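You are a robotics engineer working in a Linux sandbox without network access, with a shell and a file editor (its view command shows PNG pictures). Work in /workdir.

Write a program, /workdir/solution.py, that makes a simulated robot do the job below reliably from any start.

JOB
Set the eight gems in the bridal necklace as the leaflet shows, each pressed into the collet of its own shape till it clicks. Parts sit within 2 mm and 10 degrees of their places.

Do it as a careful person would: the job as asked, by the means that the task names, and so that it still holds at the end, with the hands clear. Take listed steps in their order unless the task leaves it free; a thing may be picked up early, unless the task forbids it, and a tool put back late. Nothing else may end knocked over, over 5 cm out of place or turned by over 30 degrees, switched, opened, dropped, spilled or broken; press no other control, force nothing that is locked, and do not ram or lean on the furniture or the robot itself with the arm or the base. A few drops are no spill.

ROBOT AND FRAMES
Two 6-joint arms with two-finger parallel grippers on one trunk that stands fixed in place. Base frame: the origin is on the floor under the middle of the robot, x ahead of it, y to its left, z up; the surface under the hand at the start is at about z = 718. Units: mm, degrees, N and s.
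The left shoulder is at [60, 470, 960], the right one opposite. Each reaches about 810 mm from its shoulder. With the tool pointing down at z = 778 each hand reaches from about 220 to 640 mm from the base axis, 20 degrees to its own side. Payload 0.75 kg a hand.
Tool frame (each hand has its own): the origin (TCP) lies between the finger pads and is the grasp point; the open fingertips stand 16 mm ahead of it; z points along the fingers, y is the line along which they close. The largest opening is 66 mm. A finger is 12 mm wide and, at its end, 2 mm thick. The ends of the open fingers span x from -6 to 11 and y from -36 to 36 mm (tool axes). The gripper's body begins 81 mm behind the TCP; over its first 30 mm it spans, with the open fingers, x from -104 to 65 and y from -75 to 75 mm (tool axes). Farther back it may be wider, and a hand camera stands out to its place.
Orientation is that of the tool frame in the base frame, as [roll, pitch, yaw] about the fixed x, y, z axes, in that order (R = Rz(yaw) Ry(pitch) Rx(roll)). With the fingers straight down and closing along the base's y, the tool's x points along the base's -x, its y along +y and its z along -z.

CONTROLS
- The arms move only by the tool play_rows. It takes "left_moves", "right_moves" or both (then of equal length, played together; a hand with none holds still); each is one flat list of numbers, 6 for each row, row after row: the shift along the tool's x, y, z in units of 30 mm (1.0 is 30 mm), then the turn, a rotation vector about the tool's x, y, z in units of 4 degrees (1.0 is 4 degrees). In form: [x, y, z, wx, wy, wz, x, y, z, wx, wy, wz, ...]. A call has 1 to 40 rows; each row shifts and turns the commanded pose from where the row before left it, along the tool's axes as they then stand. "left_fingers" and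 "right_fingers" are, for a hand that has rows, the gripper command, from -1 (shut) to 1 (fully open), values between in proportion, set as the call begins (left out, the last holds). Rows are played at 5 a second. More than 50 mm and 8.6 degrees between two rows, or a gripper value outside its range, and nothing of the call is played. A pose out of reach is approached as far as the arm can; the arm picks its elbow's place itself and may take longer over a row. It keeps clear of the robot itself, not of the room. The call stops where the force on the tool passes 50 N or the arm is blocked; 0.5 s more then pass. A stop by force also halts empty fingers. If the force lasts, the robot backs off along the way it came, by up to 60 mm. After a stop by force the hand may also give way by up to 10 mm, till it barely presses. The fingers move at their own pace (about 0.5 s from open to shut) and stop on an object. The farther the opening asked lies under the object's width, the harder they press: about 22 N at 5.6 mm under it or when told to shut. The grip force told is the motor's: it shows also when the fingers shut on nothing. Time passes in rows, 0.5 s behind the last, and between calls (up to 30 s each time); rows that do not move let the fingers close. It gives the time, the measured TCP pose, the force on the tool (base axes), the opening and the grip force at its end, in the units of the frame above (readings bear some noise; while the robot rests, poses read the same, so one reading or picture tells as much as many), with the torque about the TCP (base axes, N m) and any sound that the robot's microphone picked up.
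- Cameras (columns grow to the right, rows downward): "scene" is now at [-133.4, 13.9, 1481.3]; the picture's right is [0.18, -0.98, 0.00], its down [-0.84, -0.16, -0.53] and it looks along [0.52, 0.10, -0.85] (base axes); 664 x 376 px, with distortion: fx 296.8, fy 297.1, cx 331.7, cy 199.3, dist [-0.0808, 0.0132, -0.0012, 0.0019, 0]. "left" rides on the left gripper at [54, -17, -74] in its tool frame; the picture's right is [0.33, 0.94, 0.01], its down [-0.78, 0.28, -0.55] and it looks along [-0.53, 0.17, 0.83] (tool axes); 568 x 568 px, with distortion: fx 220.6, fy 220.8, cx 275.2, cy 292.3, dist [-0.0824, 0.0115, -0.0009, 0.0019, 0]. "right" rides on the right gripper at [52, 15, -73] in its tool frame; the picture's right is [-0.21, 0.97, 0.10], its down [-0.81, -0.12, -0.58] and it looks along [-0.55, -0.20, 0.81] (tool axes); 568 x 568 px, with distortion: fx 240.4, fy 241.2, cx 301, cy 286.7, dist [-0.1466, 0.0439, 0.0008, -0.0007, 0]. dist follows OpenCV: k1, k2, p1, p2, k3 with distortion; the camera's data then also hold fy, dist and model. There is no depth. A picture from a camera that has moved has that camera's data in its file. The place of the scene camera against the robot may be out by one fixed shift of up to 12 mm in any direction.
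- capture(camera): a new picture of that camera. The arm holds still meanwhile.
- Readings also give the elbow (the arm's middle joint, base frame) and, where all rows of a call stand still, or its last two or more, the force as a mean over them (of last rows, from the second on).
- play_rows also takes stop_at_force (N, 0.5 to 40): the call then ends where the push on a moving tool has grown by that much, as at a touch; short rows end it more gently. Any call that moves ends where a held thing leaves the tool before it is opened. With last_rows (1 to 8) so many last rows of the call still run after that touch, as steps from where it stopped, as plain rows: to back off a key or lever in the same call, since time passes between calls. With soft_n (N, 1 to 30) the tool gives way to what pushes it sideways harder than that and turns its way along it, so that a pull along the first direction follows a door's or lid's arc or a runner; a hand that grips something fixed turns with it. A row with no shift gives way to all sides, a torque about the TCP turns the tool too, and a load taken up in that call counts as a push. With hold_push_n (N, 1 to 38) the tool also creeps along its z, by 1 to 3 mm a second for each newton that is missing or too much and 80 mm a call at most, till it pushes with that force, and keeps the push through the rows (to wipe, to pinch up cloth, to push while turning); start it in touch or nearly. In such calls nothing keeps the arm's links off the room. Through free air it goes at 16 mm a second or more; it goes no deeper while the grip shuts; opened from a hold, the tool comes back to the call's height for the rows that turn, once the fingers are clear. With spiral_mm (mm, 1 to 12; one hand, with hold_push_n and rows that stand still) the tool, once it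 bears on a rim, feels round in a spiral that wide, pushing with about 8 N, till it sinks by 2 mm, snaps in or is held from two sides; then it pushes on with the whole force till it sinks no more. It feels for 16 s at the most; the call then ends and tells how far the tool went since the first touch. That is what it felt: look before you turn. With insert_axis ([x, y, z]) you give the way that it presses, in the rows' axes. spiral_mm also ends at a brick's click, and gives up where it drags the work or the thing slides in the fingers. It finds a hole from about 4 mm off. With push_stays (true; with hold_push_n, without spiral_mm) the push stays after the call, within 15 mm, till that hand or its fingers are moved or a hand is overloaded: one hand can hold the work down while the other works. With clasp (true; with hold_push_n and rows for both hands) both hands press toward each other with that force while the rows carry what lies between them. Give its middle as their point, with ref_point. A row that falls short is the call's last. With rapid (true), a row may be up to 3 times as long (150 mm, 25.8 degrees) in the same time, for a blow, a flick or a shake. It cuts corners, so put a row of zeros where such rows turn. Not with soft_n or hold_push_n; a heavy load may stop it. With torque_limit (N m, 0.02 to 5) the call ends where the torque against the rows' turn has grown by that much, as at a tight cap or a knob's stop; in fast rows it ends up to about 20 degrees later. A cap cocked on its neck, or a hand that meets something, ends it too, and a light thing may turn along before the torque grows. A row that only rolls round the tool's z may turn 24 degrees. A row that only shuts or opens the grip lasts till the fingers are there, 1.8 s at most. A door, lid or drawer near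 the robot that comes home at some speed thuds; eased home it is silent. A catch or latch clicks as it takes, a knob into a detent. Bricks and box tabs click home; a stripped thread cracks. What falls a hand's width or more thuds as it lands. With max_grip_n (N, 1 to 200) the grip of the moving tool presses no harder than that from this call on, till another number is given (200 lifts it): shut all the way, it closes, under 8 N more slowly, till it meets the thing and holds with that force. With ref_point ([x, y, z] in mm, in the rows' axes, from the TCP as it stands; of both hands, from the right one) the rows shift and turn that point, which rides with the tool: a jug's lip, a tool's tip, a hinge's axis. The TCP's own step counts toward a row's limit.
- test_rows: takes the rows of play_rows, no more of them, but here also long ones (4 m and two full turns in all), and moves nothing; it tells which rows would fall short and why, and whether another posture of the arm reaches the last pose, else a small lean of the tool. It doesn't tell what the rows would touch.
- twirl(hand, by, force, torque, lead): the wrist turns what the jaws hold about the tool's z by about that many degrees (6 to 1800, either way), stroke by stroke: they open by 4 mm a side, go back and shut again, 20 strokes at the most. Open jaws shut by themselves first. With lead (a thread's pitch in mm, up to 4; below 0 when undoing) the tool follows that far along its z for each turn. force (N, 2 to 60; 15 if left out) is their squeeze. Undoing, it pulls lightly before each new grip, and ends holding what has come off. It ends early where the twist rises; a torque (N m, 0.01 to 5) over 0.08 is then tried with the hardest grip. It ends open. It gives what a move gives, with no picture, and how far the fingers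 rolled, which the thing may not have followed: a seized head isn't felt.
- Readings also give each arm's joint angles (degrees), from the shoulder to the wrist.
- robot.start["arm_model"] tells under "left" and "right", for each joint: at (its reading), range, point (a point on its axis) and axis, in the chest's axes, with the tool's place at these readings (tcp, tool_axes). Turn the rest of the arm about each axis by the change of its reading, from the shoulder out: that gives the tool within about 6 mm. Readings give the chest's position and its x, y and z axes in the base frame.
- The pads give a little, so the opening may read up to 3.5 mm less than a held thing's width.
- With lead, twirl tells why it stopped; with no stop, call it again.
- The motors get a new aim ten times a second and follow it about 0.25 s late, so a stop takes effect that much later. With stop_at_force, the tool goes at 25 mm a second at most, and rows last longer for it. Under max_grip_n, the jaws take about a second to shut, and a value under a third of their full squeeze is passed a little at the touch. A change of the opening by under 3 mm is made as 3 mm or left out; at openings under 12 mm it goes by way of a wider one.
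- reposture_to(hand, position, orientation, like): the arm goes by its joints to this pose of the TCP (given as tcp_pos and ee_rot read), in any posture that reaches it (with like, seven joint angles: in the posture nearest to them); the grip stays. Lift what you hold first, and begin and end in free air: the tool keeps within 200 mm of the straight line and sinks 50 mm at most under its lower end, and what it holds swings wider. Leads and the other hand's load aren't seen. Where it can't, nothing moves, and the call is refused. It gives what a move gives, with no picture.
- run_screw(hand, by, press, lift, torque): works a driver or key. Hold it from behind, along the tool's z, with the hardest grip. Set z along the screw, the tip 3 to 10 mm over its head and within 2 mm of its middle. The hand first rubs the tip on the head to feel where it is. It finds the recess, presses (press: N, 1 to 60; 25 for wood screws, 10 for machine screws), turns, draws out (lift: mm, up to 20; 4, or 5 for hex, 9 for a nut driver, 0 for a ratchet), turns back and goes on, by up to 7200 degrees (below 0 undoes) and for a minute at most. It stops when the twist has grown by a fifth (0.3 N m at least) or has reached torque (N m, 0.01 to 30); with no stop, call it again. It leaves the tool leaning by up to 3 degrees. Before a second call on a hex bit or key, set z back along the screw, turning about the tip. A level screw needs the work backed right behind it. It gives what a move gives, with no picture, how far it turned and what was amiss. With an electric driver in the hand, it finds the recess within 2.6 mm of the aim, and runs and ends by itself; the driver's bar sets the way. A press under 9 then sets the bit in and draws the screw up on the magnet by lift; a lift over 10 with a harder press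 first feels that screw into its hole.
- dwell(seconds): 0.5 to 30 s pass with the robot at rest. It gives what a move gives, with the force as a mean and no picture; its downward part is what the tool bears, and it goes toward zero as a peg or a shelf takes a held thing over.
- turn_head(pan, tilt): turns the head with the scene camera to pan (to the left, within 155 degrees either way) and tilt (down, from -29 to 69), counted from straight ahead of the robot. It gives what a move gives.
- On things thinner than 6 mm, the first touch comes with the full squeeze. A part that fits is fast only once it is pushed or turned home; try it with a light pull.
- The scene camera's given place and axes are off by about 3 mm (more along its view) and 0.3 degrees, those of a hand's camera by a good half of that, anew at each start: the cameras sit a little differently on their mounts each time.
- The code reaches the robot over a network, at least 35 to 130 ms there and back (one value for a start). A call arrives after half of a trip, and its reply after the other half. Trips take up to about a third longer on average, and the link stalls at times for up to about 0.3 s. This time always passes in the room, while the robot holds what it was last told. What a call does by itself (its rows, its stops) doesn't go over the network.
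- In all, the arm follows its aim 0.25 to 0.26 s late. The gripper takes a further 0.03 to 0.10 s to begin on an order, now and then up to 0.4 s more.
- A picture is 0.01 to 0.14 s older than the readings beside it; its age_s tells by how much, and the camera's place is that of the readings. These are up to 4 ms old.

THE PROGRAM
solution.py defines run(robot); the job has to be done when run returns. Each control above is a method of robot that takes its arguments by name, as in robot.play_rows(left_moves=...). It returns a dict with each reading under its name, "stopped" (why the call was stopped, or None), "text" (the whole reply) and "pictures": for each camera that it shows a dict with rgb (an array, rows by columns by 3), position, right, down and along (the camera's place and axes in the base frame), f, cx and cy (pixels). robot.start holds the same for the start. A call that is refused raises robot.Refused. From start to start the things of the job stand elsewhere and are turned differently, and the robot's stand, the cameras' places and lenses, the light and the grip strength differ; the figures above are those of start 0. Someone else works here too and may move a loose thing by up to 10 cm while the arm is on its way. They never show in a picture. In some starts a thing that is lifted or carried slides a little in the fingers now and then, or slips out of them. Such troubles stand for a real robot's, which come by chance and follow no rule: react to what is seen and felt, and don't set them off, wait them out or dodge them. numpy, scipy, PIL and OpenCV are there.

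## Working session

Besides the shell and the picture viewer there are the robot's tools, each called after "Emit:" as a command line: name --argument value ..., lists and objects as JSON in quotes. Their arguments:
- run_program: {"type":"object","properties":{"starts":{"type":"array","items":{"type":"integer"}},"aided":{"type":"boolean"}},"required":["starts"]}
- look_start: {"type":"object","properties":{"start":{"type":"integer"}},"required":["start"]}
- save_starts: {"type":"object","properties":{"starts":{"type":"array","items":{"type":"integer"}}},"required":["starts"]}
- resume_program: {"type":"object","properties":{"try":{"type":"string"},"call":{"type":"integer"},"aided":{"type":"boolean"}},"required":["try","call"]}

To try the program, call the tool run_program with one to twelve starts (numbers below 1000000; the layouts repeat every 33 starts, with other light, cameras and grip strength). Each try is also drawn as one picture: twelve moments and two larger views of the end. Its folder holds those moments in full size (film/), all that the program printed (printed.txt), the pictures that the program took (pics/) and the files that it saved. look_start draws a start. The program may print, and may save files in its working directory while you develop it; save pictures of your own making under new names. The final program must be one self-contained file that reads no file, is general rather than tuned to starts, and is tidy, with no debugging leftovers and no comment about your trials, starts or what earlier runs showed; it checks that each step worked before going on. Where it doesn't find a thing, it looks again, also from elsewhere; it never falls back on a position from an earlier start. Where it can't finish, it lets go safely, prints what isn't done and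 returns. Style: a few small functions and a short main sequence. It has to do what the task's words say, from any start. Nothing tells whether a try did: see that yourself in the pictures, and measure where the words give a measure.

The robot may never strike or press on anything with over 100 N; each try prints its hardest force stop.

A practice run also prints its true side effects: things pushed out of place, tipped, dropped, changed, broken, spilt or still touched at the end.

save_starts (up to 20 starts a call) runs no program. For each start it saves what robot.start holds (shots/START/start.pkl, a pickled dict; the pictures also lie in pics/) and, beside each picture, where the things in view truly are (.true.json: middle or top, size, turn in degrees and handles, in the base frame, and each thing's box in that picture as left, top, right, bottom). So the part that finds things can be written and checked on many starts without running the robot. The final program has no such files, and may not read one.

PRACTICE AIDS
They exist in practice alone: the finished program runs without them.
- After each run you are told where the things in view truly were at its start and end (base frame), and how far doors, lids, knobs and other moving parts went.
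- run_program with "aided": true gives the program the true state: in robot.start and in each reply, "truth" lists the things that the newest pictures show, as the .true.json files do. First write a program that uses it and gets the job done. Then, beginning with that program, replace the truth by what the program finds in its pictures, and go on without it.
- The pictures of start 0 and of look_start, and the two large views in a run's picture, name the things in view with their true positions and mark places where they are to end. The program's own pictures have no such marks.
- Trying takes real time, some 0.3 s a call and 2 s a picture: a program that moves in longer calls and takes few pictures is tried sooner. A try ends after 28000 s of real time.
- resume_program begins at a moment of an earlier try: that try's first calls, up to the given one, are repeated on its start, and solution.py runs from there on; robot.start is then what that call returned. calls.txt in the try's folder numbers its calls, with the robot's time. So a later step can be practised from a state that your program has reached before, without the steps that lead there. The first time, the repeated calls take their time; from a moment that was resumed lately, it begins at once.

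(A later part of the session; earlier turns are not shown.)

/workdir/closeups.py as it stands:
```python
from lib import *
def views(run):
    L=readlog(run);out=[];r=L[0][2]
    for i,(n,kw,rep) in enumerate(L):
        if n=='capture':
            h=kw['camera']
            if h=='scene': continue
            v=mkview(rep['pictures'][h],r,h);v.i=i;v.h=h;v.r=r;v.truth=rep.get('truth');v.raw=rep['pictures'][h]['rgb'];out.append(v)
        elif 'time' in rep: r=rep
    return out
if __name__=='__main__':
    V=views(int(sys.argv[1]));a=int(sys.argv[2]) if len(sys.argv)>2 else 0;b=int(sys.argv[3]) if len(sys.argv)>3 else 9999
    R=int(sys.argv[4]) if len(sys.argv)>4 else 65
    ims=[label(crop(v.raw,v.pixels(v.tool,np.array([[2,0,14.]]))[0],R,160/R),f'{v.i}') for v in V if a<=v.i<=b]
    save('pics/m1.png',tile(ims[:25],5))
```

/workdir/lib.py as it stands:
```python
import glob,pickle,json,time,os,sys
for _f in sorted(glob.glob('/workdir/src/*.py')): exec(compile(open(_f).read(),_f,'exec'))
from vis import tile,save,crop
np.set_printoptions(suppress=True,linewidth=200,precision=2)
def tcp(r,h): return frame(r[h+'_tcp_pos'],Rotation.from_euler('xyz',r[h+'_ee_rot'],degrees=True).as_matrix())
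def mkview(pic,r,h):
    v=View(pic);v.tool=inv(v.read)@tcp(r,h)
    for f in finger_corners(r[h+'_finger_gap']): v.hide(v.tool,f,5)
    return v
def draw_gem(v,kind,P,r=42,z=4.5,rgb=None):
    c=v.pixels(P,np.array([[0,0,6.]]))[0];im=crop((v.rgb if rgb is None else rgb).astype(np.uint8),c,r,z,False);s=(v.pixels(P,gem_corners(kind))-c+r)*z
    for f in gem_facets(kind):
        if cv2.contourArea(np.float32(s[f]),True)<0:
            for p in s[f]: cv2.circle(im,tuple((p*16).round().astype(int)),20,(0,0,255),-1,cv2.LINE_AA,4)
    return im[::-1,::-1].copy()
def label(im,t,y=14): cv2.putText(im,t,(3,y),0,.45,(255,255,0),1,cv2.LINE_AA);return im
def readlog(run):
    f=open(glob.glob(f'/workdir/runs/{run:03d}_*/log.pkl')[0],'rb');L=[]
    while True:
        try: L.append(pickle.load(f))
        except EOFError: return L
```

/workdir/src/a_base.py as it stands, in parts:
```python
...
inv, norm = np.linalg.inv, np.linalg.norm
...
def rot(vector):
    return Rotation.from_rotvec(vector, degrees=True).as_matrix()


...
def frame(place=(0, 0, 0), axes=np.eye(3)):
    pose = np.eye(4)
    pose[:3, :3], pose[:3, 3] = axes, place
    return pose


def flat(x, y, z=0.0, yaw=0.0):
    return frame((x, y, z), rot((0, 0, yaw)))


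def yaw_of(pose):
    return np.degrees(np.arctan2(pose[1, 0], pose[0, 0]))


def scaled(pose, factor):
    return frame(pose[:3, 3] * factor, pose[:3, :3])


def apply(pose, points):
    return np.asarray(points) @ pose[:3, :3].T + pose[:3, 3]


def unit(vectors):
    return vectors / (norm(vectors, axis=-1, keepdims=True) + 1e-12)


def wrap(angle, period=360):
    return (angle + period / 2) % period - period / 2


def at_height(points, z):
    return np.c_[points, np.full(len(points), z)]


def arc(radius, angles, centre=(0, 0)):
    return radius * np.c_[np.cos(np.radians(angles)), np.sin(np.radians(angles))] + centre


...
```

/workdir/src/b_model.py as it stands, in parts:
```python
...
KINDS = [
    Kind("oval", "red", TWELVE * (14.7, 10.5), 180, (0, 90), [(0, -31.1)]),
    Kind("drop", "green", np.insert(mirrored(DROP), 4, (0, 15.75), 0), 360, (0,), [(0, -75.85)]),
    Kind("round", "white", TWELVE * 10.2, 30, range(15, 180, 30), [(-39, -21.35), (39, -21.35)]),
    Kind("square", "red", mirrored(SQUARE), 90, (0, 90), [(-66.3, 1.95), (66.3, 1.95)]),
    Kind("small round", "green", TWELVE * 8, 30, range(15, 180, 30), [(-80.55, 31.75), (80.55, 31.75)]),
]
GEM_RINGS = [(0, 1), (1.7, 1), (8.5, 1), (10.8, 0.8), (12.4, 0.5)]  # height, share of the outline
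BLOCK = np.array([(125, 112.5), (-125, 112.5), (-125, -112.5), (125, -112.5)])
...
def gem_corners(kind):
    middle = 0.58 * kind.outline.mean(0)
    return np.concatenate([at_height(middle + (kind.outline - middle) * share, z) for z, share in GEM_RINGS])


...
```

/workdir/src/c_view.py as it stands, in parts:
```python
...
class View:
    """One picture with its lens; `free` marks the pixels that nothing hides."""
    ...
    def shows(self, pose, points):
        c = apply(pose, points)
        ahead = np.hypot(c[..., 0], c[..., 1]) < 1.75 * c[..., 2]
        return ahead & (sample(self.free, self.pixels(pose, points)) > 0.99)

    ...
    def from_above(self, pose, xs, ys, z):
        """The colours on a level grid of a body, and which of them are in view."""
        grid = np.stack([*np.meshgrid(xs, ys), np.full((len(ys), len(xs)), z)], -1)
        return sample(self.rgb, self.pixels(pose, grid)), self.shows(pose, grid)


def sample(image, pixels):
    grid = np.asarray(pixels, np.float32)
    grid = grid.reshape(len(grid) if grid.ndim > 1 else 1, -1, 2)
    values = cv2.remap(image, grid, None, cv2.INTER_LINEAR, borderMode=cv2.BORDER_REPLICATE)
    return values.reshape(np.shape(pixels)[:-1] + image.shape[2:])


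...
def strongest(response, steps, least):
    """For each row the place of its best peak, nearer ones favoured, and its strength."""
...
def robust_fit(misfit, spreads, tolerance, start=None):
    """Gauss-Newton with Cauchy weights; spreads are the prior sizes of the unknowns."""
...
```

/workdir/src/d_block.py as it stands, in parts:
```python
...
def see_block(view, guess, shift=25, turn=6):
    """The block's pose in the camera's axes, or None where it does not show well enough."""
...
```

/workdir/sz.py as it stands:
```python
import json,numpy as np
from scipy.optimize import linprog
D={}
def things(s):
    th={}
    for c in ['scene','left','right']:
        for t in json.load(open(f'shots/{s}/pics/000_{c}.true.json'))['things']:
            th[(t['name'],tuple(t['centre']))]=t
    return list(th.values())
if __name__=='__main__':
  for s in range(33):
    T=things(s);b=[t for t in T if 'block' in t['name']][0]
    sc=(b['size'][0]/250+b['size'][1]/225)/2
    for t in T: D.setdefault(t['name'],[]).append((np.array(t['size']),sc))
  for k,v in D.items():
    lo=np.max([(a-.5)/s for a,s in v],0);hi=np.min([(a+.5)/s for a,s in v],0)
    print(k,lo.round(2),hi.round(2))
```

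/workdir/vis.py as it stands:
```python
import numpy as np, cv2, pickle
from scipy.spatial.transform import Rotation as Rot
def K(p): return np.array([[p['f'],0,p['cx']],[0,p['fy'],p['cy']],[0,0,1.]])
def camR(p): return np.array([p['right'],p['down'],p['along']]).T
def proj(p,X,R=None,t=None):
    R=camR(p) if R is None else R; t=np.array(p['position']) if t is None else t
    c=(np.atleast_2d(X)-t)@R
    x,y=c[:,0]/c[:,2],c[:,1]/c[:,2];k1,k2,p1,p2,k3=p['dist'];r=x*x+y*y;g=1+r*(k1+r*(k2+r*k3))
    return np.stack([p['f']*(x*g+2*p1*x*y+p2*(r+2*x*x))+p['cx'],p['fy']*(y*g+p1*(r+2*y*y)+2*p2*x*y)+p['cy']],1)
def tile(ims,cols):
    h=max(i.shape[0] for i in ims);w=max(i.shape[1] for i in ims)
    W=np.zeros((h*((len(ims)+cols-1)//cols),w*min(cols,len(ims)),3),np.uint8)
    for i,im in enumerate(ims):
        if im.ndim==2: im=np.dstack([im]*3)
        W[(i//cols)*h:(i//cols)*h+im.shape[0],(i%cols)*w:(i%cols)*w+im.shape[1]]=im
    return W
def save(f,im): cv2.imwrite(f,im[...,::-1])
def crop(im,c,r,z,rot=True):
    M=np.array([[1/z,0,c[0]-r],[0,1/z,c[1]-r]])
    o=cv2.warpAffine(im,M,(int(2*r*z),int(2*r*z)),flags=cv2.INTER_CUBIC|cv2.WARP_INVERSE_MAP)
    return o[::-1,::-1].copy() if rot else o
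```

View /workdir/pics/m1.png

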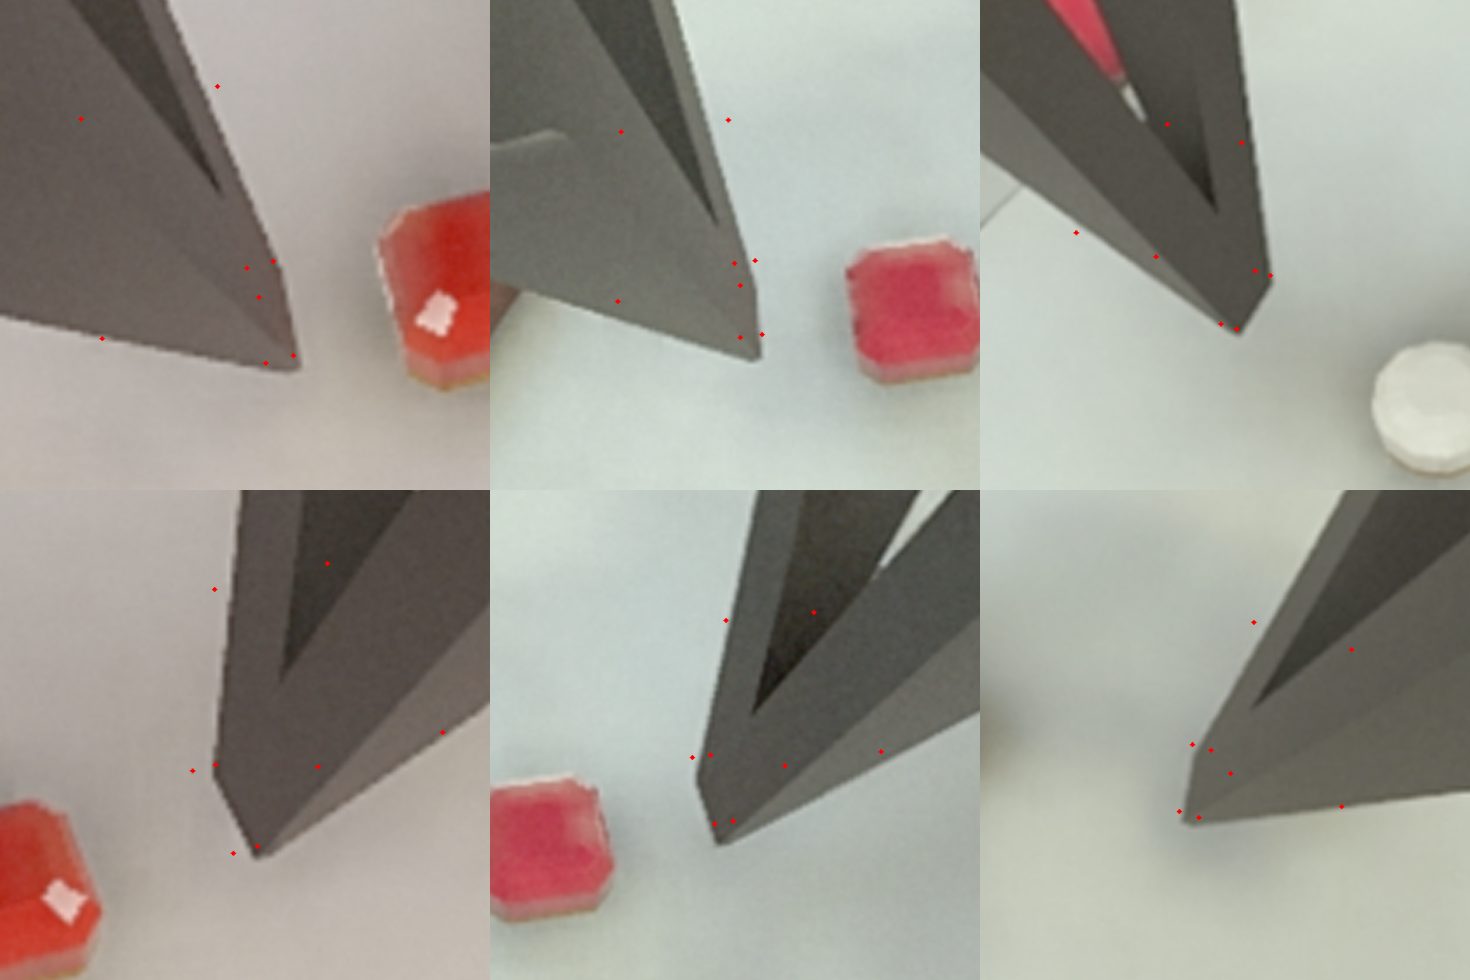

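```bash
cd /workdir && export OMP_NUM_THREADS=1 && mkdir -p old && cp src/e_gem.py old/e_gem_synth.py && cat >> src/c_view.py <<'E'
def outline_of(view, pose, corners, count=64):
    """Points spread along the outline of a convex body, their pixels and outward normals."""
    seen = view.pixels(pose, corners)
    a = cv2.convexHull(np.float32(seen), returnPoints=False).ravel()
    b = np.roll(a, -1)
    walked = np.r_[0, np.cumsum(norm(seen[b] - seen[a], axis=1))]
    side, share = np.divmod(np.interp((np.arange(count) + 0.5) / count, walked / walked[-1],
                                      np.arange(len(walked))), 1)
    a, b = a[side.astype(int)], b[side.astype(int)]
    points = corners[a] + share[:, None] * (corners[b] - corners[a])
    return points, view.pixels(pose, points), unit(seen[b] - seen[a])[:, ::-1] * (1, -1)


def fit_outline(view, image, bodies, guess, spreads, reaches, least):
    """Fits convex bodies that are brighter in the image than what is round them.

    spreads: how far they may be shifted along and turned about their own axes.
    Gives their pose in the camera's axes and the share of the outline that agrees.
    """
    x = np.zeros(6)
    for reach in reaches:
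        pose = guess @ frame(x[:3], rot(x[3:]))
        points, pixels, normals = map(np.concatenate, zip(*(outline_of(view, pose, b) for b in bodies)))
        visible = view.shows(pose, points)
        steps = np.arange(-reach, reach + 0.01, 0.5)
        profiles = sample(image, pixels[:, None] + steps[:, None] * normals[:, None])
        offsets, fall = strongest(-ndimage.gaussian_filter1d(profiles, 1, order=1, mode="nearest"), steps, least)
        found, edges = visible & (fall > 0), pixels + offsets[:, None] * normals

        def misfit(x):
            return ((view.pixels(guess @ frame(x[:3], rot(x[3:])), points) - edges) * normals).sum(1)[found]

        x = robust_fit(misfit, np.divide(spreads, 3), max(0.4, reach / 5), x)
    view.edges = edges[found]  #DEV
    return guess @ frame(x[:3], rot(x[3:])), (abs(misfit(x)) < 0.7).sum() / max(visible.sum(), len(points) / 3)


E
cat > t15.py <<'E'
from closeups import *
VV=[]
for s in list(range(36))+[66,67,68]:
    st=pickle.load(open(f'shots/{s}/start.pkl','rb'))
    for h in('left','right'):
        v=View(st['pictures'][h]);v.tool=inv(v.read)@tcp(st,h);v.gap=st[h+'_finger_gap'];v.name=f'{s}{h[0]}';VV.append(v)
def body(p,gap):
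    F=np.array([(p[0],0,16),(p[1],0,16),(p[1],p[2],16),(p[0],p[2],16),(p[3],0,-14),(p[4],0,-14),(p[4],p[5],-14),(p[3],p[5],-14)])
    return [(F+(0,gap/2+p[6],0))*(1,sd,1) for sd in(1,-1)]
p=np.array([-2.3,8,1,-5,15,11.5,0.])
for it in range(4):
    R=[]
    for v in VV:
        P,a=fit_outline(v,-v.rgb[...,1],body(p,v.gap),v.tool,(5,5,5,.3,.3,.3),(12,8,5,3,2.5),4);R.append((v,P,a,v.edges))
    good=[r for r in R if r[2]>np.percentile([r[2] for r in R],20)]
    def dist(p,v,P,e):
        d=[]
        for b in body(p,v.gap):
            for i,j in((4,0),(0,1),(2,6)):
                l=v.pixels(P,np.linspace(b[i],b[j],12));k=np.clip(norm(e[:,None]-(l[1:]+l[:-1])/2,axis=2).argmin(1),0,10);t=unit(l[k+1]-l[k]);w=e-l[k]
                al=(w*t).sum(1);d.append(np.where((al>-.5)&(al<norm(l[k+1]-l[k],axis=1)+.5),t[:,0]*w[:,1]-t[:,1]*w[:,0],9))
        d=np.array(d);return d[abs(d).argmin(0),np.arange(len(e))]
    H=np.eye(7)*.01;g=np.zeros(7)
    for v,P,a,e in good:
        r=dist(p,v,P,e);m=abs(r)<1.2;Jp=np.array([(dist(p+d,v,P,e)-r)/1e-4 for d in 1e-4*np.eye(7)]).T;Jx=np.array([(dist(p,v,P@frame(d),e)-r)/1e-4 for d in 1e-4*np.eye(3)]).T
        m&=(abs(Jp).max(1)<20)&(abs(Jx).max(1)<20);x=(inv(v.tool)@P)[:3,3]
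        Jp=np.r_[Jp[m],np.zeros((3,7))];Jx=np.r_[Jx[m],np.eye(3)*.7];r=np.r_[r[m],x*.7];N=np.eye(len(r))-Jx@np.linalg.pinv(Jx);H+=Jp.T@N@Jp;g+=Jp.T@N@r
    p-=np.linalg.solve(H,g);X=np.array([(inv(v.tool)@P)[:3,3] for v,P,a,e in good]);print(p,'offs',X.mean(0),X.std(0),np.percentile([r[2] for r in R],[0,10,50,90]))
for run in(10,11):
    for v in views(run)[:4]:
        v.free[3:-3,3:-3]=1;P,a=fit_outline(v,-v.rgb[...,1],body(p,v.r['right_finger_gap']),v.tool,(5,5,5,.3,.3,.3),(12,8,5,3,2.5),4);print(run,v.i,v.r['right_finger_gap'],(inv(v.tool)@P)[:3,3],round(a,2))
for v,P,a,e in R:
    if v.name in('0r','5r') or a<.45: print(v.name,(inv(v.tool)@P)[:3,3],a)
E
python3 t15.py
```

```text
[-1.56  9.06  0.57 -4.41 15.53 12.4  -0.02] offs [ 0.77 -0.61  0.23] [1.53 1.15 1.88] [0.24 0.32 0.44 0.55]
[-1.62  9.03  0.62 -4.64 15.43 12.64  0.01] offs [-0.03 -0.63  0.03] [1.51 1.19 1.94] [0.25 0.33 0.45 0.55]
[-1.7   8.96  0.67 -4.83 15.34 12.73  0.04] offs [-0.04 -0.63 -0.03] [1.53 1.2  1.9 ] [0.25 0.32 0.45 0.54]
[-1.7   8.96  0.66 -4.96 15.34 12.73  0.05] offs [-0.01 -0.63  0.02] [1.53 1.2  1.9 ] [0.24 0.32 0.44 0.54]
10 3 40.0 [ 1.58  0.51 -0.03] 0.42
10 7 40.0 [1.86 0.61 0.63] 0.45
10 11 40.0 [1.9  0.44 0.15] 0.46
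10 14 40.0 [2.04 0.46 0.33] 0.48
11 3 40.0 [ 1.78 -0.4  -2.12] 0.41
11 7 40.0 [ 1.82 -0.26 -2.8 ] 0.41
11 11 40.0 [ 1.7  -0.38 -2.14] 0.41
11 14 40.0 [ 1.4  -0.16 -2.78] 0.41
0l [-0.   -1.45 -0.52] 0.390625
0r [1.55 0.11 0.4 ] 0.5234375
1l [ 1.71 -2.06  1.74] 0.3828125
3l [ 0.73 -0.95  2.44] 0.3359375
4l [0.53 0.21 0.48] 0.359375
4r [ 1.04  1.03 -2.17] 0.3125
5l [-1.52 -1.47 -0.09] 0.375
5r [ 1.72 -0.32 -3.07] 0.4296875
7l [ 0.41 -3.69 -3.48] 0.3671875
7r [ 0.18 -1.34  1.96] 0.4375
11r [ 0.33 -1.76  1.14] 0.4140625
12l [ 0.12 -0.48  0.78] 0.3984375
13l [ 0.42 -0.98  2.56] 0.421875
13r [ 1.34 -1.01  0.04] 0.4375
14l [-1.09  0.66  1.94] 0.3203125
15l [-0.04 -0.73  1.96] 0.34375
15r [-0.2   2.48 -2.15] 0.40625
17l [-0.22 -1.34  0.16] 0.3203125
17r [ 3.16  0.31 -3.52] 0.3203125
18r [ 0.36 -1.48 -1.85] 0.4453125
19l [-2.41 -1.66  0.92] 0.375
20l [ 1.74 -1.46  0.87] 0.34375
22l [-0.34 -1.31 -2.62] 0.3203125
23l [-0.98 -0.79  1.97] 0.375
23r [2.48 0.87 1.34] 0.4375
24l [-0.7  -1.09  0.38] 0.3046875
25l [-2.01 -0.47  3.07] 0.4375
25r [-0.39 -0.69 -0.28] 0.2421875
26l [-1.72 -0.55  1.13] 0.4140625
26r [-2.52  1.76  3.46] 0.3125
27l [ 0.28 -1.17  1.11] 0.390625
27r [ 3.09  2.02 -2.44] 0.375
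28l [ 0.8  -2.19 -0.94] 0.296875
28r [0.52 0.53 0.4 ] 0.4140625
29l [-0.23 -2.04  1.82] 0.40625
30l [-0.65 -1.8  -1.6 ] 0.390625
32l [ 0.99 -2.63 -0.19] 0.328125
33l [-0.05 -1.43  3.27] 0.3515625
35l [ 1.79 -2.54 -1.45] 0.390625
66l [ 3.37 -2.07 -1.43] 0.3203125
67l [-2.2  -1.18  2.  ] 0.3984375
```

```bash
cd /workdir && export OMP_NUM_THREADS=1 && python3 - <<'E'
p='src/b_model.py';s=open(p).read()
s=s.replace("GEM_RINGS = [(0, 1), (1.7, 1), (8.5, 1), (10.8, 0.8), (12.4, 0.5)]","GEM_RINGS = [(2.4, 1), (8.3, 1), (10.6, 0.82), (12.2, 0.5)]")
open(p,'w').write(s)
E
cat > src/e_gem.py <<'E'
# ---------------------------------------------------------------- seeing a gem

def tinted(view, colour):
    """An image in which stones of this colour are bright, and table, gold and velvet less so."""
    red, green, blue = np.moveaxis(view.rgb, -1, 0)
    return np.maximum({"red": red - 1.3 * green, "green": green - red, "white": blue}[colour], 0)


def gem_spots(view, level, colour, reach):
    """Places on a level surface where a patch of a gem's size stands out on all sides, and by how much."""
    mix, least, far = {"red": ((1, -1, 0), 0.4, 14), "green": ((-1, 1, 0), 0.25, 14),
                       "white": ((0.2, 0.4, 0.4), 0.02, 10)}[colour]
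    steps = np.arange(-reach - 20, reach + 21, 1.5)
    colours, valid = view.from_above(level, steps, steps, 9.5)
    shade = np.log(colours + 12) @ np.float32(mix)
    inner = cv2.medianBlur(np.where(valid, shade, np.float32(-9)), 5)
    inner = cv2.erode(inner, cv2.getStructuringElement(cv2.MORPH_ELLIPSE, (5, 5)))
    around = []
    for way in arc(1, np.arange(0, 360, 30)):
        ends = [(14 + way * cells).round().astype(int).tolist() for cells in (4, far)]
        around.append(cv2.erode(np.where(valid, shade, np.float32(9)), cv2.line(np.zeros((29, 29), np.uint8), *ends, 1)))
    score = (inner - np.sort(around, 0)[-2]) / least
    patches, count = ndimage.label(score > 1)
    numbers = list(range(1, count + 1))
    middles = np.reshape(ndimage.center_of_mass(score, patches, numbers), (-1, 2))
    return middles[:, ::-1] * 1.5 + steps[0], np.array(ndimage.maximum(score, patches, numbers) if count else [])


def search_gem(view, image, corners, level, yaws, sizes):
    """The upright pose near the origin of a level surface at which a gem's outline matches best."""
    slope = np.stack([ndimage.gaussian_filter(image, 1, order) for order in ((0, 1), (1, 0))], -1)
    slope *= view.free[..., None] / np.sqrt(norm(slope, axis=-1, keepdims=True) + 1)
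    places = at_height(np.mgrid[-5:5.1:0.625, -5:5.1:0.625].reshape(2, -1).T, 9.5)
    middles, tries = view.pixels(level, places), []
    for yaw in yaws:
        _, pixels, normals = outline_of(view, level @ flat(0, 0, 0, yaw), corners, 32)
        for size in sizes:
            along = sample(slope, middles[:, None] + (pixels - middles[len(places) // 2]) * size)
            score = -np.einsum("ijk,jk->i", along, normals)
            tries.append((score.max(), *places[score.argmax()], yaw, size))
    *place, size = max(tries)[1:]
    return scaled(level @ flat(*place), 1 / size) @ flat(0, 0, -9.5)


def see_gem(view, kind, level, height_doubt, tilt_doubt):
    """A gem's pose in the camera's axes and the share of its outline that agrees."""
    image, corners = tinted(view, kind.colour), gem_corners(kind)
    count = round(height_doubt / inv(level)[2, 3] / 0.035)
    guess = search_gem(view, image, corners, level, range(0, kind.repeat, 6), 1.035 ** np.arange(-count, count + 1))
    spreads = (10, 10, height_doubt, tilt_doubt, tilt_doubt, 15)
    return fit_outline(view, image, [corners], guess, spreads, (3, 2.5, 2, 2), 0.4)


E
python3 - <<'E'
p='/workdir/lib.py';s=open(p).read()
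a=s.index('def draw_gem');b=s.index('def label')
s=s[:a]+'''def draw_gem(v,kind,P,r=42,z=4.5,rgb=None):
    c=v.pixels(P,np.array([[0,0,6.]]))[0];im=crop(np.clip(v.rgb if rgb is None else rgb,0,255).astype(np.uint8),c,r,z,False)
    for p in (outline_of(v,P,gem_corners(kind),36)[1]-c+r)*z: cv2.circle(im,tuple((p*16).round().astype(int)),14,(0,0,255),-1,cv2.LINE_AA,4)
    return im[::-1,::-1].copy()
'''+s[b:]
open(p,'w').write(s)
E
cat > t9.py <<'E'
from closeups import *
from sz import things
L=pickle.load(open('runs/005_start0/log.pkl','rb'));T=[t for t in things(0) if 'gem' in t['name']];s=.968
K={k.name+' gem':k for k in KINDS};ims=[]
VV=[mkview(pic,r,h) for h,r,pic in L]+views(10)[:4]
for i,v in enumerate(VV):
    for t in T:
        G=flat(*t['centre'][:2],718,0);P=scaled(inv(v.read)@G,1/s);k=K[t['name']]
        if norm(P[:3,3])<190 and v.shows(P,np.zeros((1,3)))[0]:
            w=np.median(v.from_above(P,np.arange(-40,40,4),np.arange(-40,40,4),0)[0].reshape(-1,3),0);v.rgb*=w[1]/w
            t0=time.time();pl,sc=gem_spots(v,P,k.colour,25)
            if not len(pl): print(i,t['name'],'none');continue
            Q,a=see_gem(v,k,P@flat(*min(pl,key=norm)),15,6)
            W=v.read@scaled(Q,s);B=see_block(v,scaled(inv(v.read)@flat(427,39,718,-93),1/s))
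            print(i,t['name'],W[:3,3]-G[:3,3],'yaw',round(wrap(yaw_of(W)-t['yaw'],k.repeat),1),np.degrees(W[:2,2]),round(a,2),round(time.time()-t0,2),'' if B is None else ('z,tilt by block',(inv(B)@Q)[2,3].round(2),np.degrees((inv(B)@Q)[:2,2])))
            ims.append(label(draw_gem(v,k,Q,42,2.5),f'{i}'))
save('pics/m1.png',tile(ims,8))
V={v.i:v for v in views(11)}
for i,B in pickle.load(open('velvet.pkl','rb')):
    v=V[i];k=KINDS[3 if i<100 else 2];P=B@flat(70,-72,26)
    Q,a=see_gem(v,k,P,15,6);W=inv(B)@Q;Q2,a2=see_gem(v,k,P,15,.1);print(i,W[:3,3],np.degrees(W[:2,2]),round(yaw_of(W),1),round(a,2),'| level',(inv(B)@Q2)[:3,3],round(a2,2))
E
python3 t9.py
```

```text
14 oval gem [ 4.34  1.2  -9.37] yaw 5.1 [ 1.42 -1.3 ] 0.92 0.07 ('z,tilt by block', np.float64(-10.09), array([0.81, 1.61]))
14 round gem [-0.33  2.33 -0.97] yaw 0.8 [ 1.2  -0.27] 0.92 0.04 ('z,tilt by block', np.float64(-1.91), array([-0.21,  1.33]))
15 oval gem [-1.01 -1.61 -1.57] yaw 1.4 [ 0.15 -0.38] 0.89 0.08 ('z,tilt by block', np.float64(-1.58), array([ 0.02, -0.13]))
15 round gem none
16 round gem [-0.26  0.05 -0.12] yaw 1.2 [ 1.77 -0.4 ] 1.0 0.43 
17 round gem [-0.09 -1.67  0.41] yaw -2.3 [ 1.93 -0.26] 0.88 0.43 
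18 round gem [-0.27  0.64  0.28] yaw -0.5 [-0.73 -0.71] 0.97 0.43 
19 round gem [ 1.44  0.98 -4.05] yaw 1.0 [1.92 0.12] 0.97 0.5 ('z,tilt by block', np.float64(3.34), array([-2.92,  6.1 ]))
20 drop gem [  5.53  -6.96 -12.54] yaw 3.7 [ 3.79 -2.34] 0.78 0.51 
20 small round gem none
21 drop gem [ 9.17 -5.78 -2.87] yaw 2.2 [0.64 1.99] 0.86 0.15 
22 drop gem [-0.28 -3.46 -2.68] yaw 0.6 [-1.02  0.2 ] 0.89 0.49 
22 small round gem [-13.89   4.59 -16.88] yaw 6.3 [0.2  1.31] 0.81 0.44 
23 drop gem [ 2.25 -1.55 -7.59] yaw 6.4 [ 4.43 -2.73] 0.58 0.58 
24 drop gem [ 2.07  6.86 -4.17] yaw 1.3 [ 0.22 -1.08] 0.75 0.6 ('z,tilt by block', np.float64(0.61), array([0.85, 2.35]))
25 small round gem [  3.45  -6.05 -10.79] yaw 2.7 [-1.48 -1.26] 0.77 0.43 
26 small round gem [11.55 -6.17 -4.55] yaw -1.9 [-1.02  1.12] 0.86 0.44 
27 drop gem none
27 small round gem [-0.08 -4.6  -7.7 ] yaw 2.1 [-0.03  3.18] 0.95 0.43 
27 small round gem none
28 drop gem [ 4.13 -3.71 -0.45] yaw 17.7 [ 3.06 -2.68] 0.45 0.59 ('z,tilt by block', np.float64(-1.85), array([4.34, 2.32]))
28 small round gem [ 2.58 -3.26 -6.91] yaw 4.1 [-1.87 -1.17] 0.84 0.5 ('z,tilt by block', np.float64(-7.31), array([ 2.9 , -2.63]))
29 drop gem none
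29 small round gem [ 2.68  7.91 -4.83] yaw 4.8 [-0.27 -0.51] 0.91 0.49 
30 drop gem [  3.95 -20.72  -5.6 ] yaw 1.5 [1.33 1.92] 0.78 0.5 
30 square gem [  4.97  -6.95 -13.07] yaw 3.0 [ 2.1  -0.29] 0.83 0.46 
31 square gem [ 4.78 -5.87 -4.34] yaw 2.1 [0.94 2.64] 0.98 0.45 
32 square gem [  3.26  -0.65 -12.37] yaw 2.8 [4.76 4.12] 0.84 0.06 ('z,tilt by block', np.float64(-11.82), array([-2.52,  3.88]))
33 square gem [-0.67  2.63 -3.99] yaw 3.5 [ 0.12 -0.53] 0.95 0.48 
37 drop gem [  3.91 -18.3   -7.46] yaw 3.5 [-1.53  2.83] 0.81 0.54 
37 square gem [  2.92  -5.17 -13.36] yaw 4.2 [ 4.03 -0.77] 0.91 0.49 
38 square gem [ 0.18 -4.26 -6.06] yaw 4.1 [ 1.26 -1.28] 0.88 0.45 
39 square gem [ 2.51 -3.07 -7.23] yaw 3.3 [-3.22 -0.13] 0.94 0.46 
40 square gem [ 2.03 -2.45 -6.86] yaw 4.2 [-0.07 -0.24] 0.81 0.46 
30 [ 70.08 -72.61  25.53] [-0.22 -0.57] 44.1 0.89 | level [ 70.06 -72.65  25.53] 0.91
33 [ 69.98 -73.1   26.78] [0.26 0.06] 44.6 1.0 | level [ 70.05 -73.07  26.63] 1.0
35 [ 70.1  -72.7   26.38] [-0.11 -2.62] 44.3 0.98 | level [ 70.05 -73.    26.49] 0.94
37 [ 70.37 -73.27  26.39] [-1.85  1.31] 44.1 0.89 | level [ 70.19 -73.16  26.41] 0.84
39 [ 70.2  -73.3   26.46] [-1.24  0.94] 44.1 0.95 | level [ 70.01 -73.13  26.32] 0.92
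41 [ 70.24 -73.4   26.33] [-1.99  1.26] 43.9 0.83 | level [ 69.9  -73.11  26.24] 0.86
45 [ 70.16 -73.04  26.17] [-0.49 -0.17] 44.4 0.95 | level [ 70.11 -73.09  26.2 ] 0.95
47 [ 69.71 -72.77  24.75] [1.57 1.77] 45.1 0.98 | level [ 69.91 -72.77  25.18] 1.0
51 [ 69.96 -72.71  25.13] [0.53 1.19] 44.0 0.86 | level [ 70.04 -72.69  25.38] 0.81
55 [ 70.15 -72.71  25.52] [-0.53  0.28] 43.9 0.88 | level [ 70.07 -72.62  25.38] 0.88
57 [ 70.15 -72.61  25.47] [-0.17 -0.45] 44.0 0.89 | level [ 70.13 -72.62  25.39] 0.88
133 [ 69.77 -72.05  26.55] [-0.24 -0.63] 5.7 0.94 | level [ 69.75 -72.14  26.6 ] 0.92
136 [ 69.47 -72.06  27.28] [ 0.26 -0.63] 5.9 1.0 | level [ 69.51 -72.14  27.28] 1.0
138 [ 69.5  -71.95  26.72] [ 0.89 -0.69] 6.1 0.83 | level [ 69.58 -72.    26.71] 0.83
140 [ 69.76 -72.18  26.73] [-0.39 -0.15] 4.9 0.98 | level [ 69.73 -72.19  26.72] 0.98
142 [ 69.67 -72.22  26.52] [-0.06 -0.08] 5.5 0.97 | level [ 69.66 -72.23  26.52] 0.97
144 [ 69.47 -71.92  26.19] [ 0.11 -0.48] 5.6 0.95 | level [ 69.54 -72.04  26.28] 0.95
148 [ 69.77 -72.29  26.87] [-0.27  0.45] 6.2 0.94 | level [ 69.75 -72.24  26.85] 0.94
150 [ 69.7  -72.04  26.43] [-0.59 -0.5 ] 4.9 0.97 | level [ 69.65 -72.08  26.42] 0.97
153 [ 69.86 -72.21  26.71] [-0.91 -0.01] 5.3 1.0 | level [ 69.78 -72.2   26.67] 1.0
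155 [ 69.75 -71.89  26.07] [ 0.   -1.16] 4.8 0.97 | level [ 69.8  -72.07  26.23] 0.95
159 [ 69.83 -71.94  26.14] [ 0.57 -0.72] 5.6 0.95 | level [ 69.93 -72.09  26.33] 0.95/workdir/src/e_gem.py:22: RuntimeWarning: overflow encountered in divide
  score = (inner - np.sort(around, 0)[-2]) / least
scipy/ndimage/_measurements.py:1550: RuntimeWarning: invalid value encountered in multiply
  results = [sum_labels(input * grids[dir].astype(float), labels, index) / normalizer
```

View /workdir/pics/m1.png

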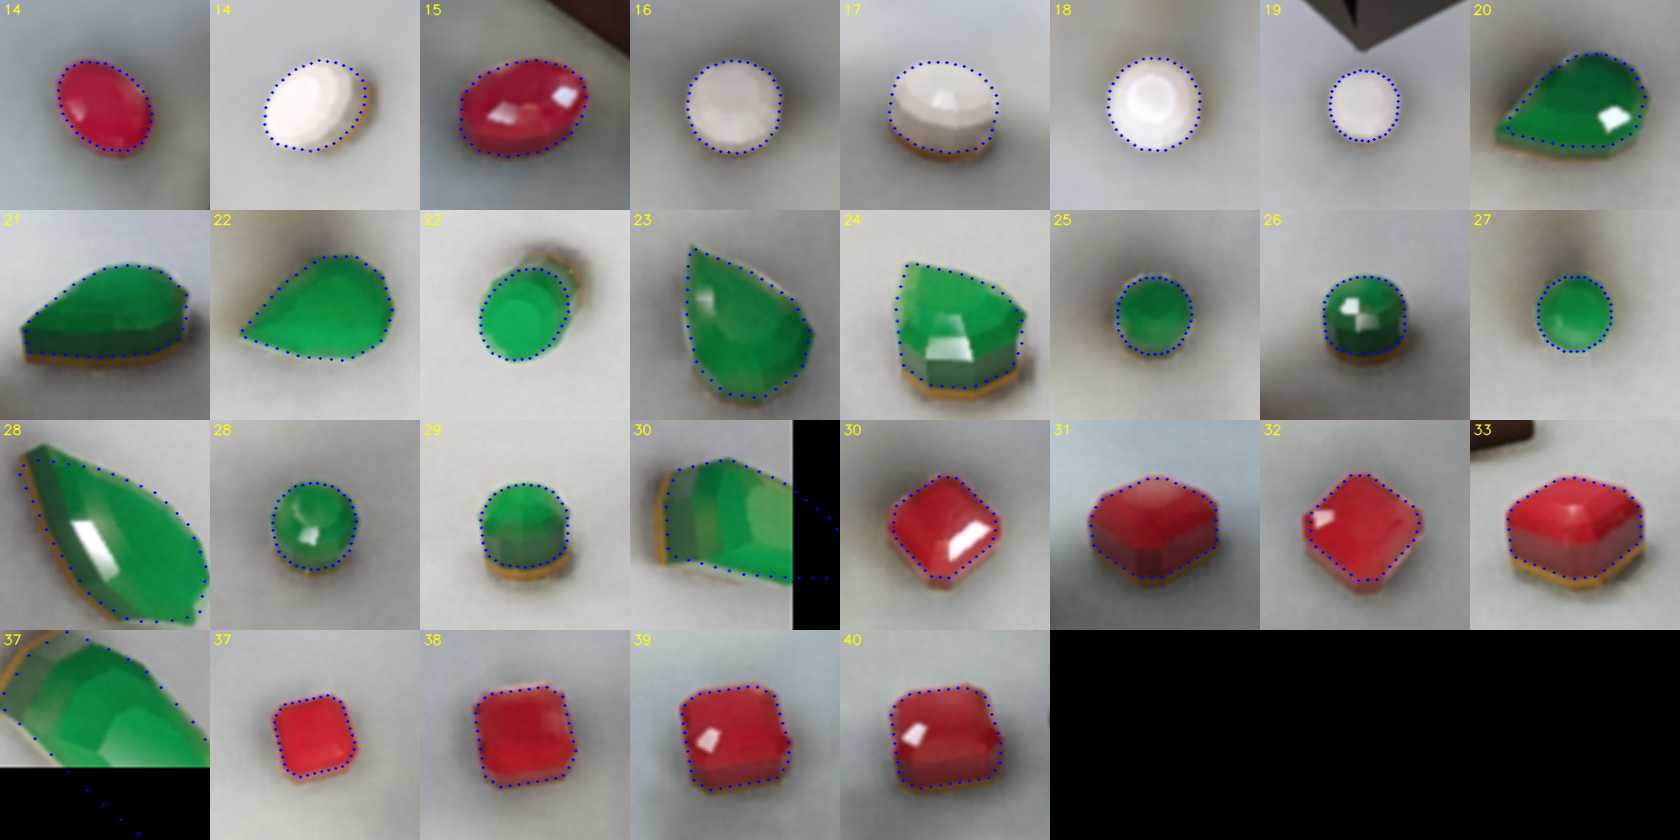

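```bash
cd /workdir && export OMP_NUM_THREADS=1 && sed -i 's|score = (inner - np.sort(around, 0)\[-2\]) / least|score = np.maximum(inner - np.sort(around, 0)[-2], 0) / least|' src/e_gem.py && cat > t16.py <<'E'
from closeups import *
import lib
from sz import things
L=pickle.load(open('runs/005_start0/log.pkl','rb'));T=[t for t in things(0) if 'gem' in t['name']];s=.968
K={k.name+' gem':k for k in KINDS};C=[]
VV=[(mkview(pic,r,h),T,.968,718) for h,r,pic in L]+[(v,T,.968,718) for v in views(10)[:4]]+[(v,[t for t in things(5) if 'gem' in t['name']],.948,726) for v in views(11)[:4]]
for i,(v,T,s,z) in enumerate(VV):
    for t in T:
        G=flat(*t['centre'][:2],z,0);P=scaled(inv(v.read)@G,1/s);k=K[t['name']]
        if norm(apply(inv(v.tool),P[:3,3]*s)[:2])<35 and norm(P[:3,3])<190 and k.colour!='white':
            w=np.median(v.from_above(P,np.arange(-40,40,4),np.arange(-40,40,4),0)[0].reshape(-1,3),0);v.rgb*=w[1]/w
            pl,sc=gem_spots(v,P,k.colour,25);C.append((i,v,k,P@flat(*min(pl,key=norm))))
V={v.i:v for v in views(11)}
for i,B in pickle.load(open('velvet.pkl','rb')):
    if i in(30,41,47): V[i].rgb*=w[1]/w;C.append((i,V[i],KINDS[3],B@flat(70,-72,26)))
print(np.array([c[0] for c in C]))
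np.set_printoptions(precision=1)
for g,pw in((1,1),(1,.7),(1,.5),(2.2,1),(2.2,.7),(2.2,.5),(1.5,.6)):
    def tinted(view,colour):
        r,gr,b=np.moveaxis(255*(view.rgb/255)**g,-1,0)
        return 255*((np.maximum({'red':r-gr-.6*np.maximum(gr-b,0),'green':gr-r}[colour],0)+5)/255)**pw
    lib.tinted=tinted
    R=[(inv(P)@r[0],r[1]) for i,v,k,P in C for r in[see_gem(v,k,P,15,3)]]
    print(g,pw,np.array([r[0][2,3] for r in R]),np.mean([r[1] for r in R]).round(2))
E
python3 t16.py
```

```text
[14 15 20 21 22 23 24 25 26 27 28 29 30 31 32 33 37 38 39 40 41 42 43 44 30 41 47]
1 1 [ -7.4  -0.5 -13.9  -2.8  -2.9  -9.3  -4.3 -11.7  -4.6  -8.9  -7.   -4.9 -11.6  -3.2  -4.2  -3.4 -11.   -4.3  -5.7  -5.8  -9.5  -0.5  -1.   -0.2  -0.5   0.3  -1.3] 0.86
1 0.7 [ -3.4   1.4 -11.   -2.1  -0.2  -4.   -3.1  -8.   -3.4  -3.4  -5.   -3.8  -9.1  -2.2  -1.6  -2.3  -5.9  -1.7  -3.4  -4.2  -4.8   1.1   0.4   1.3   0.6   0.9   1.5] 0.89
1 0.5 [ 2.2  2.9 -1.9 -1.5  1.4 -3.1 -2.3 -6.1 -2.8 -0.5 -3.1 -3.  -0.1 -1.5  0.  -1.5 -0.   0.2 -1.9 -2.5  1.   2.5  1.5  2.3  1.4  1.2  3.5] 0.92
2.2 1 [ -4.8 -11.4  -2.   -0.2   2.3  -2.2  -2.   -5.5  -1.4  -1.1  -3.   -2.2  -5.2  -1.   -6.1  -0.6  -2.5  -2.5  -2.2  -2.5  -3.6   1.6   0.4   0.9  -2.2  -0.4 -10.2] 0.86
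2.2 0.7 [-0.1  3.1 -1.2 -0.   3.5 -1.6 -1.3 -4.5 -0.8  0.9 -1.6 -1.7 -2.8 -0.7 -0.2 -0.2  0.5 -0.2 -1.  -1.3  0.2  2.9  1.4  2.  -1.5  0.1 -7.7] 0.9
2.2 0.5 [ 2.3  4.  -0.7  0.1  4.2 -1.1 -1.  -3.7 -0.5  1.9 -0.9 -1.3 -0.4 -0.5  1.3 -0.   3.1  1.5 -0.3 -0.6  3.6  3.8  2.   2.7 -0.7  0.5 -2.4] 0.91
1.5 0.6 [ 1.   3.  -1.7 -0.8  2.4 -2.3 -1.8 -5.1 -1.8  0.1 -2.5 -2.3 -1.5 -1.1  0.  -0.9  0.   0.4 -1.5 -1.9 -0.2  2.7  1.5  2.1  0.   0.8  0.4] 0.91
```

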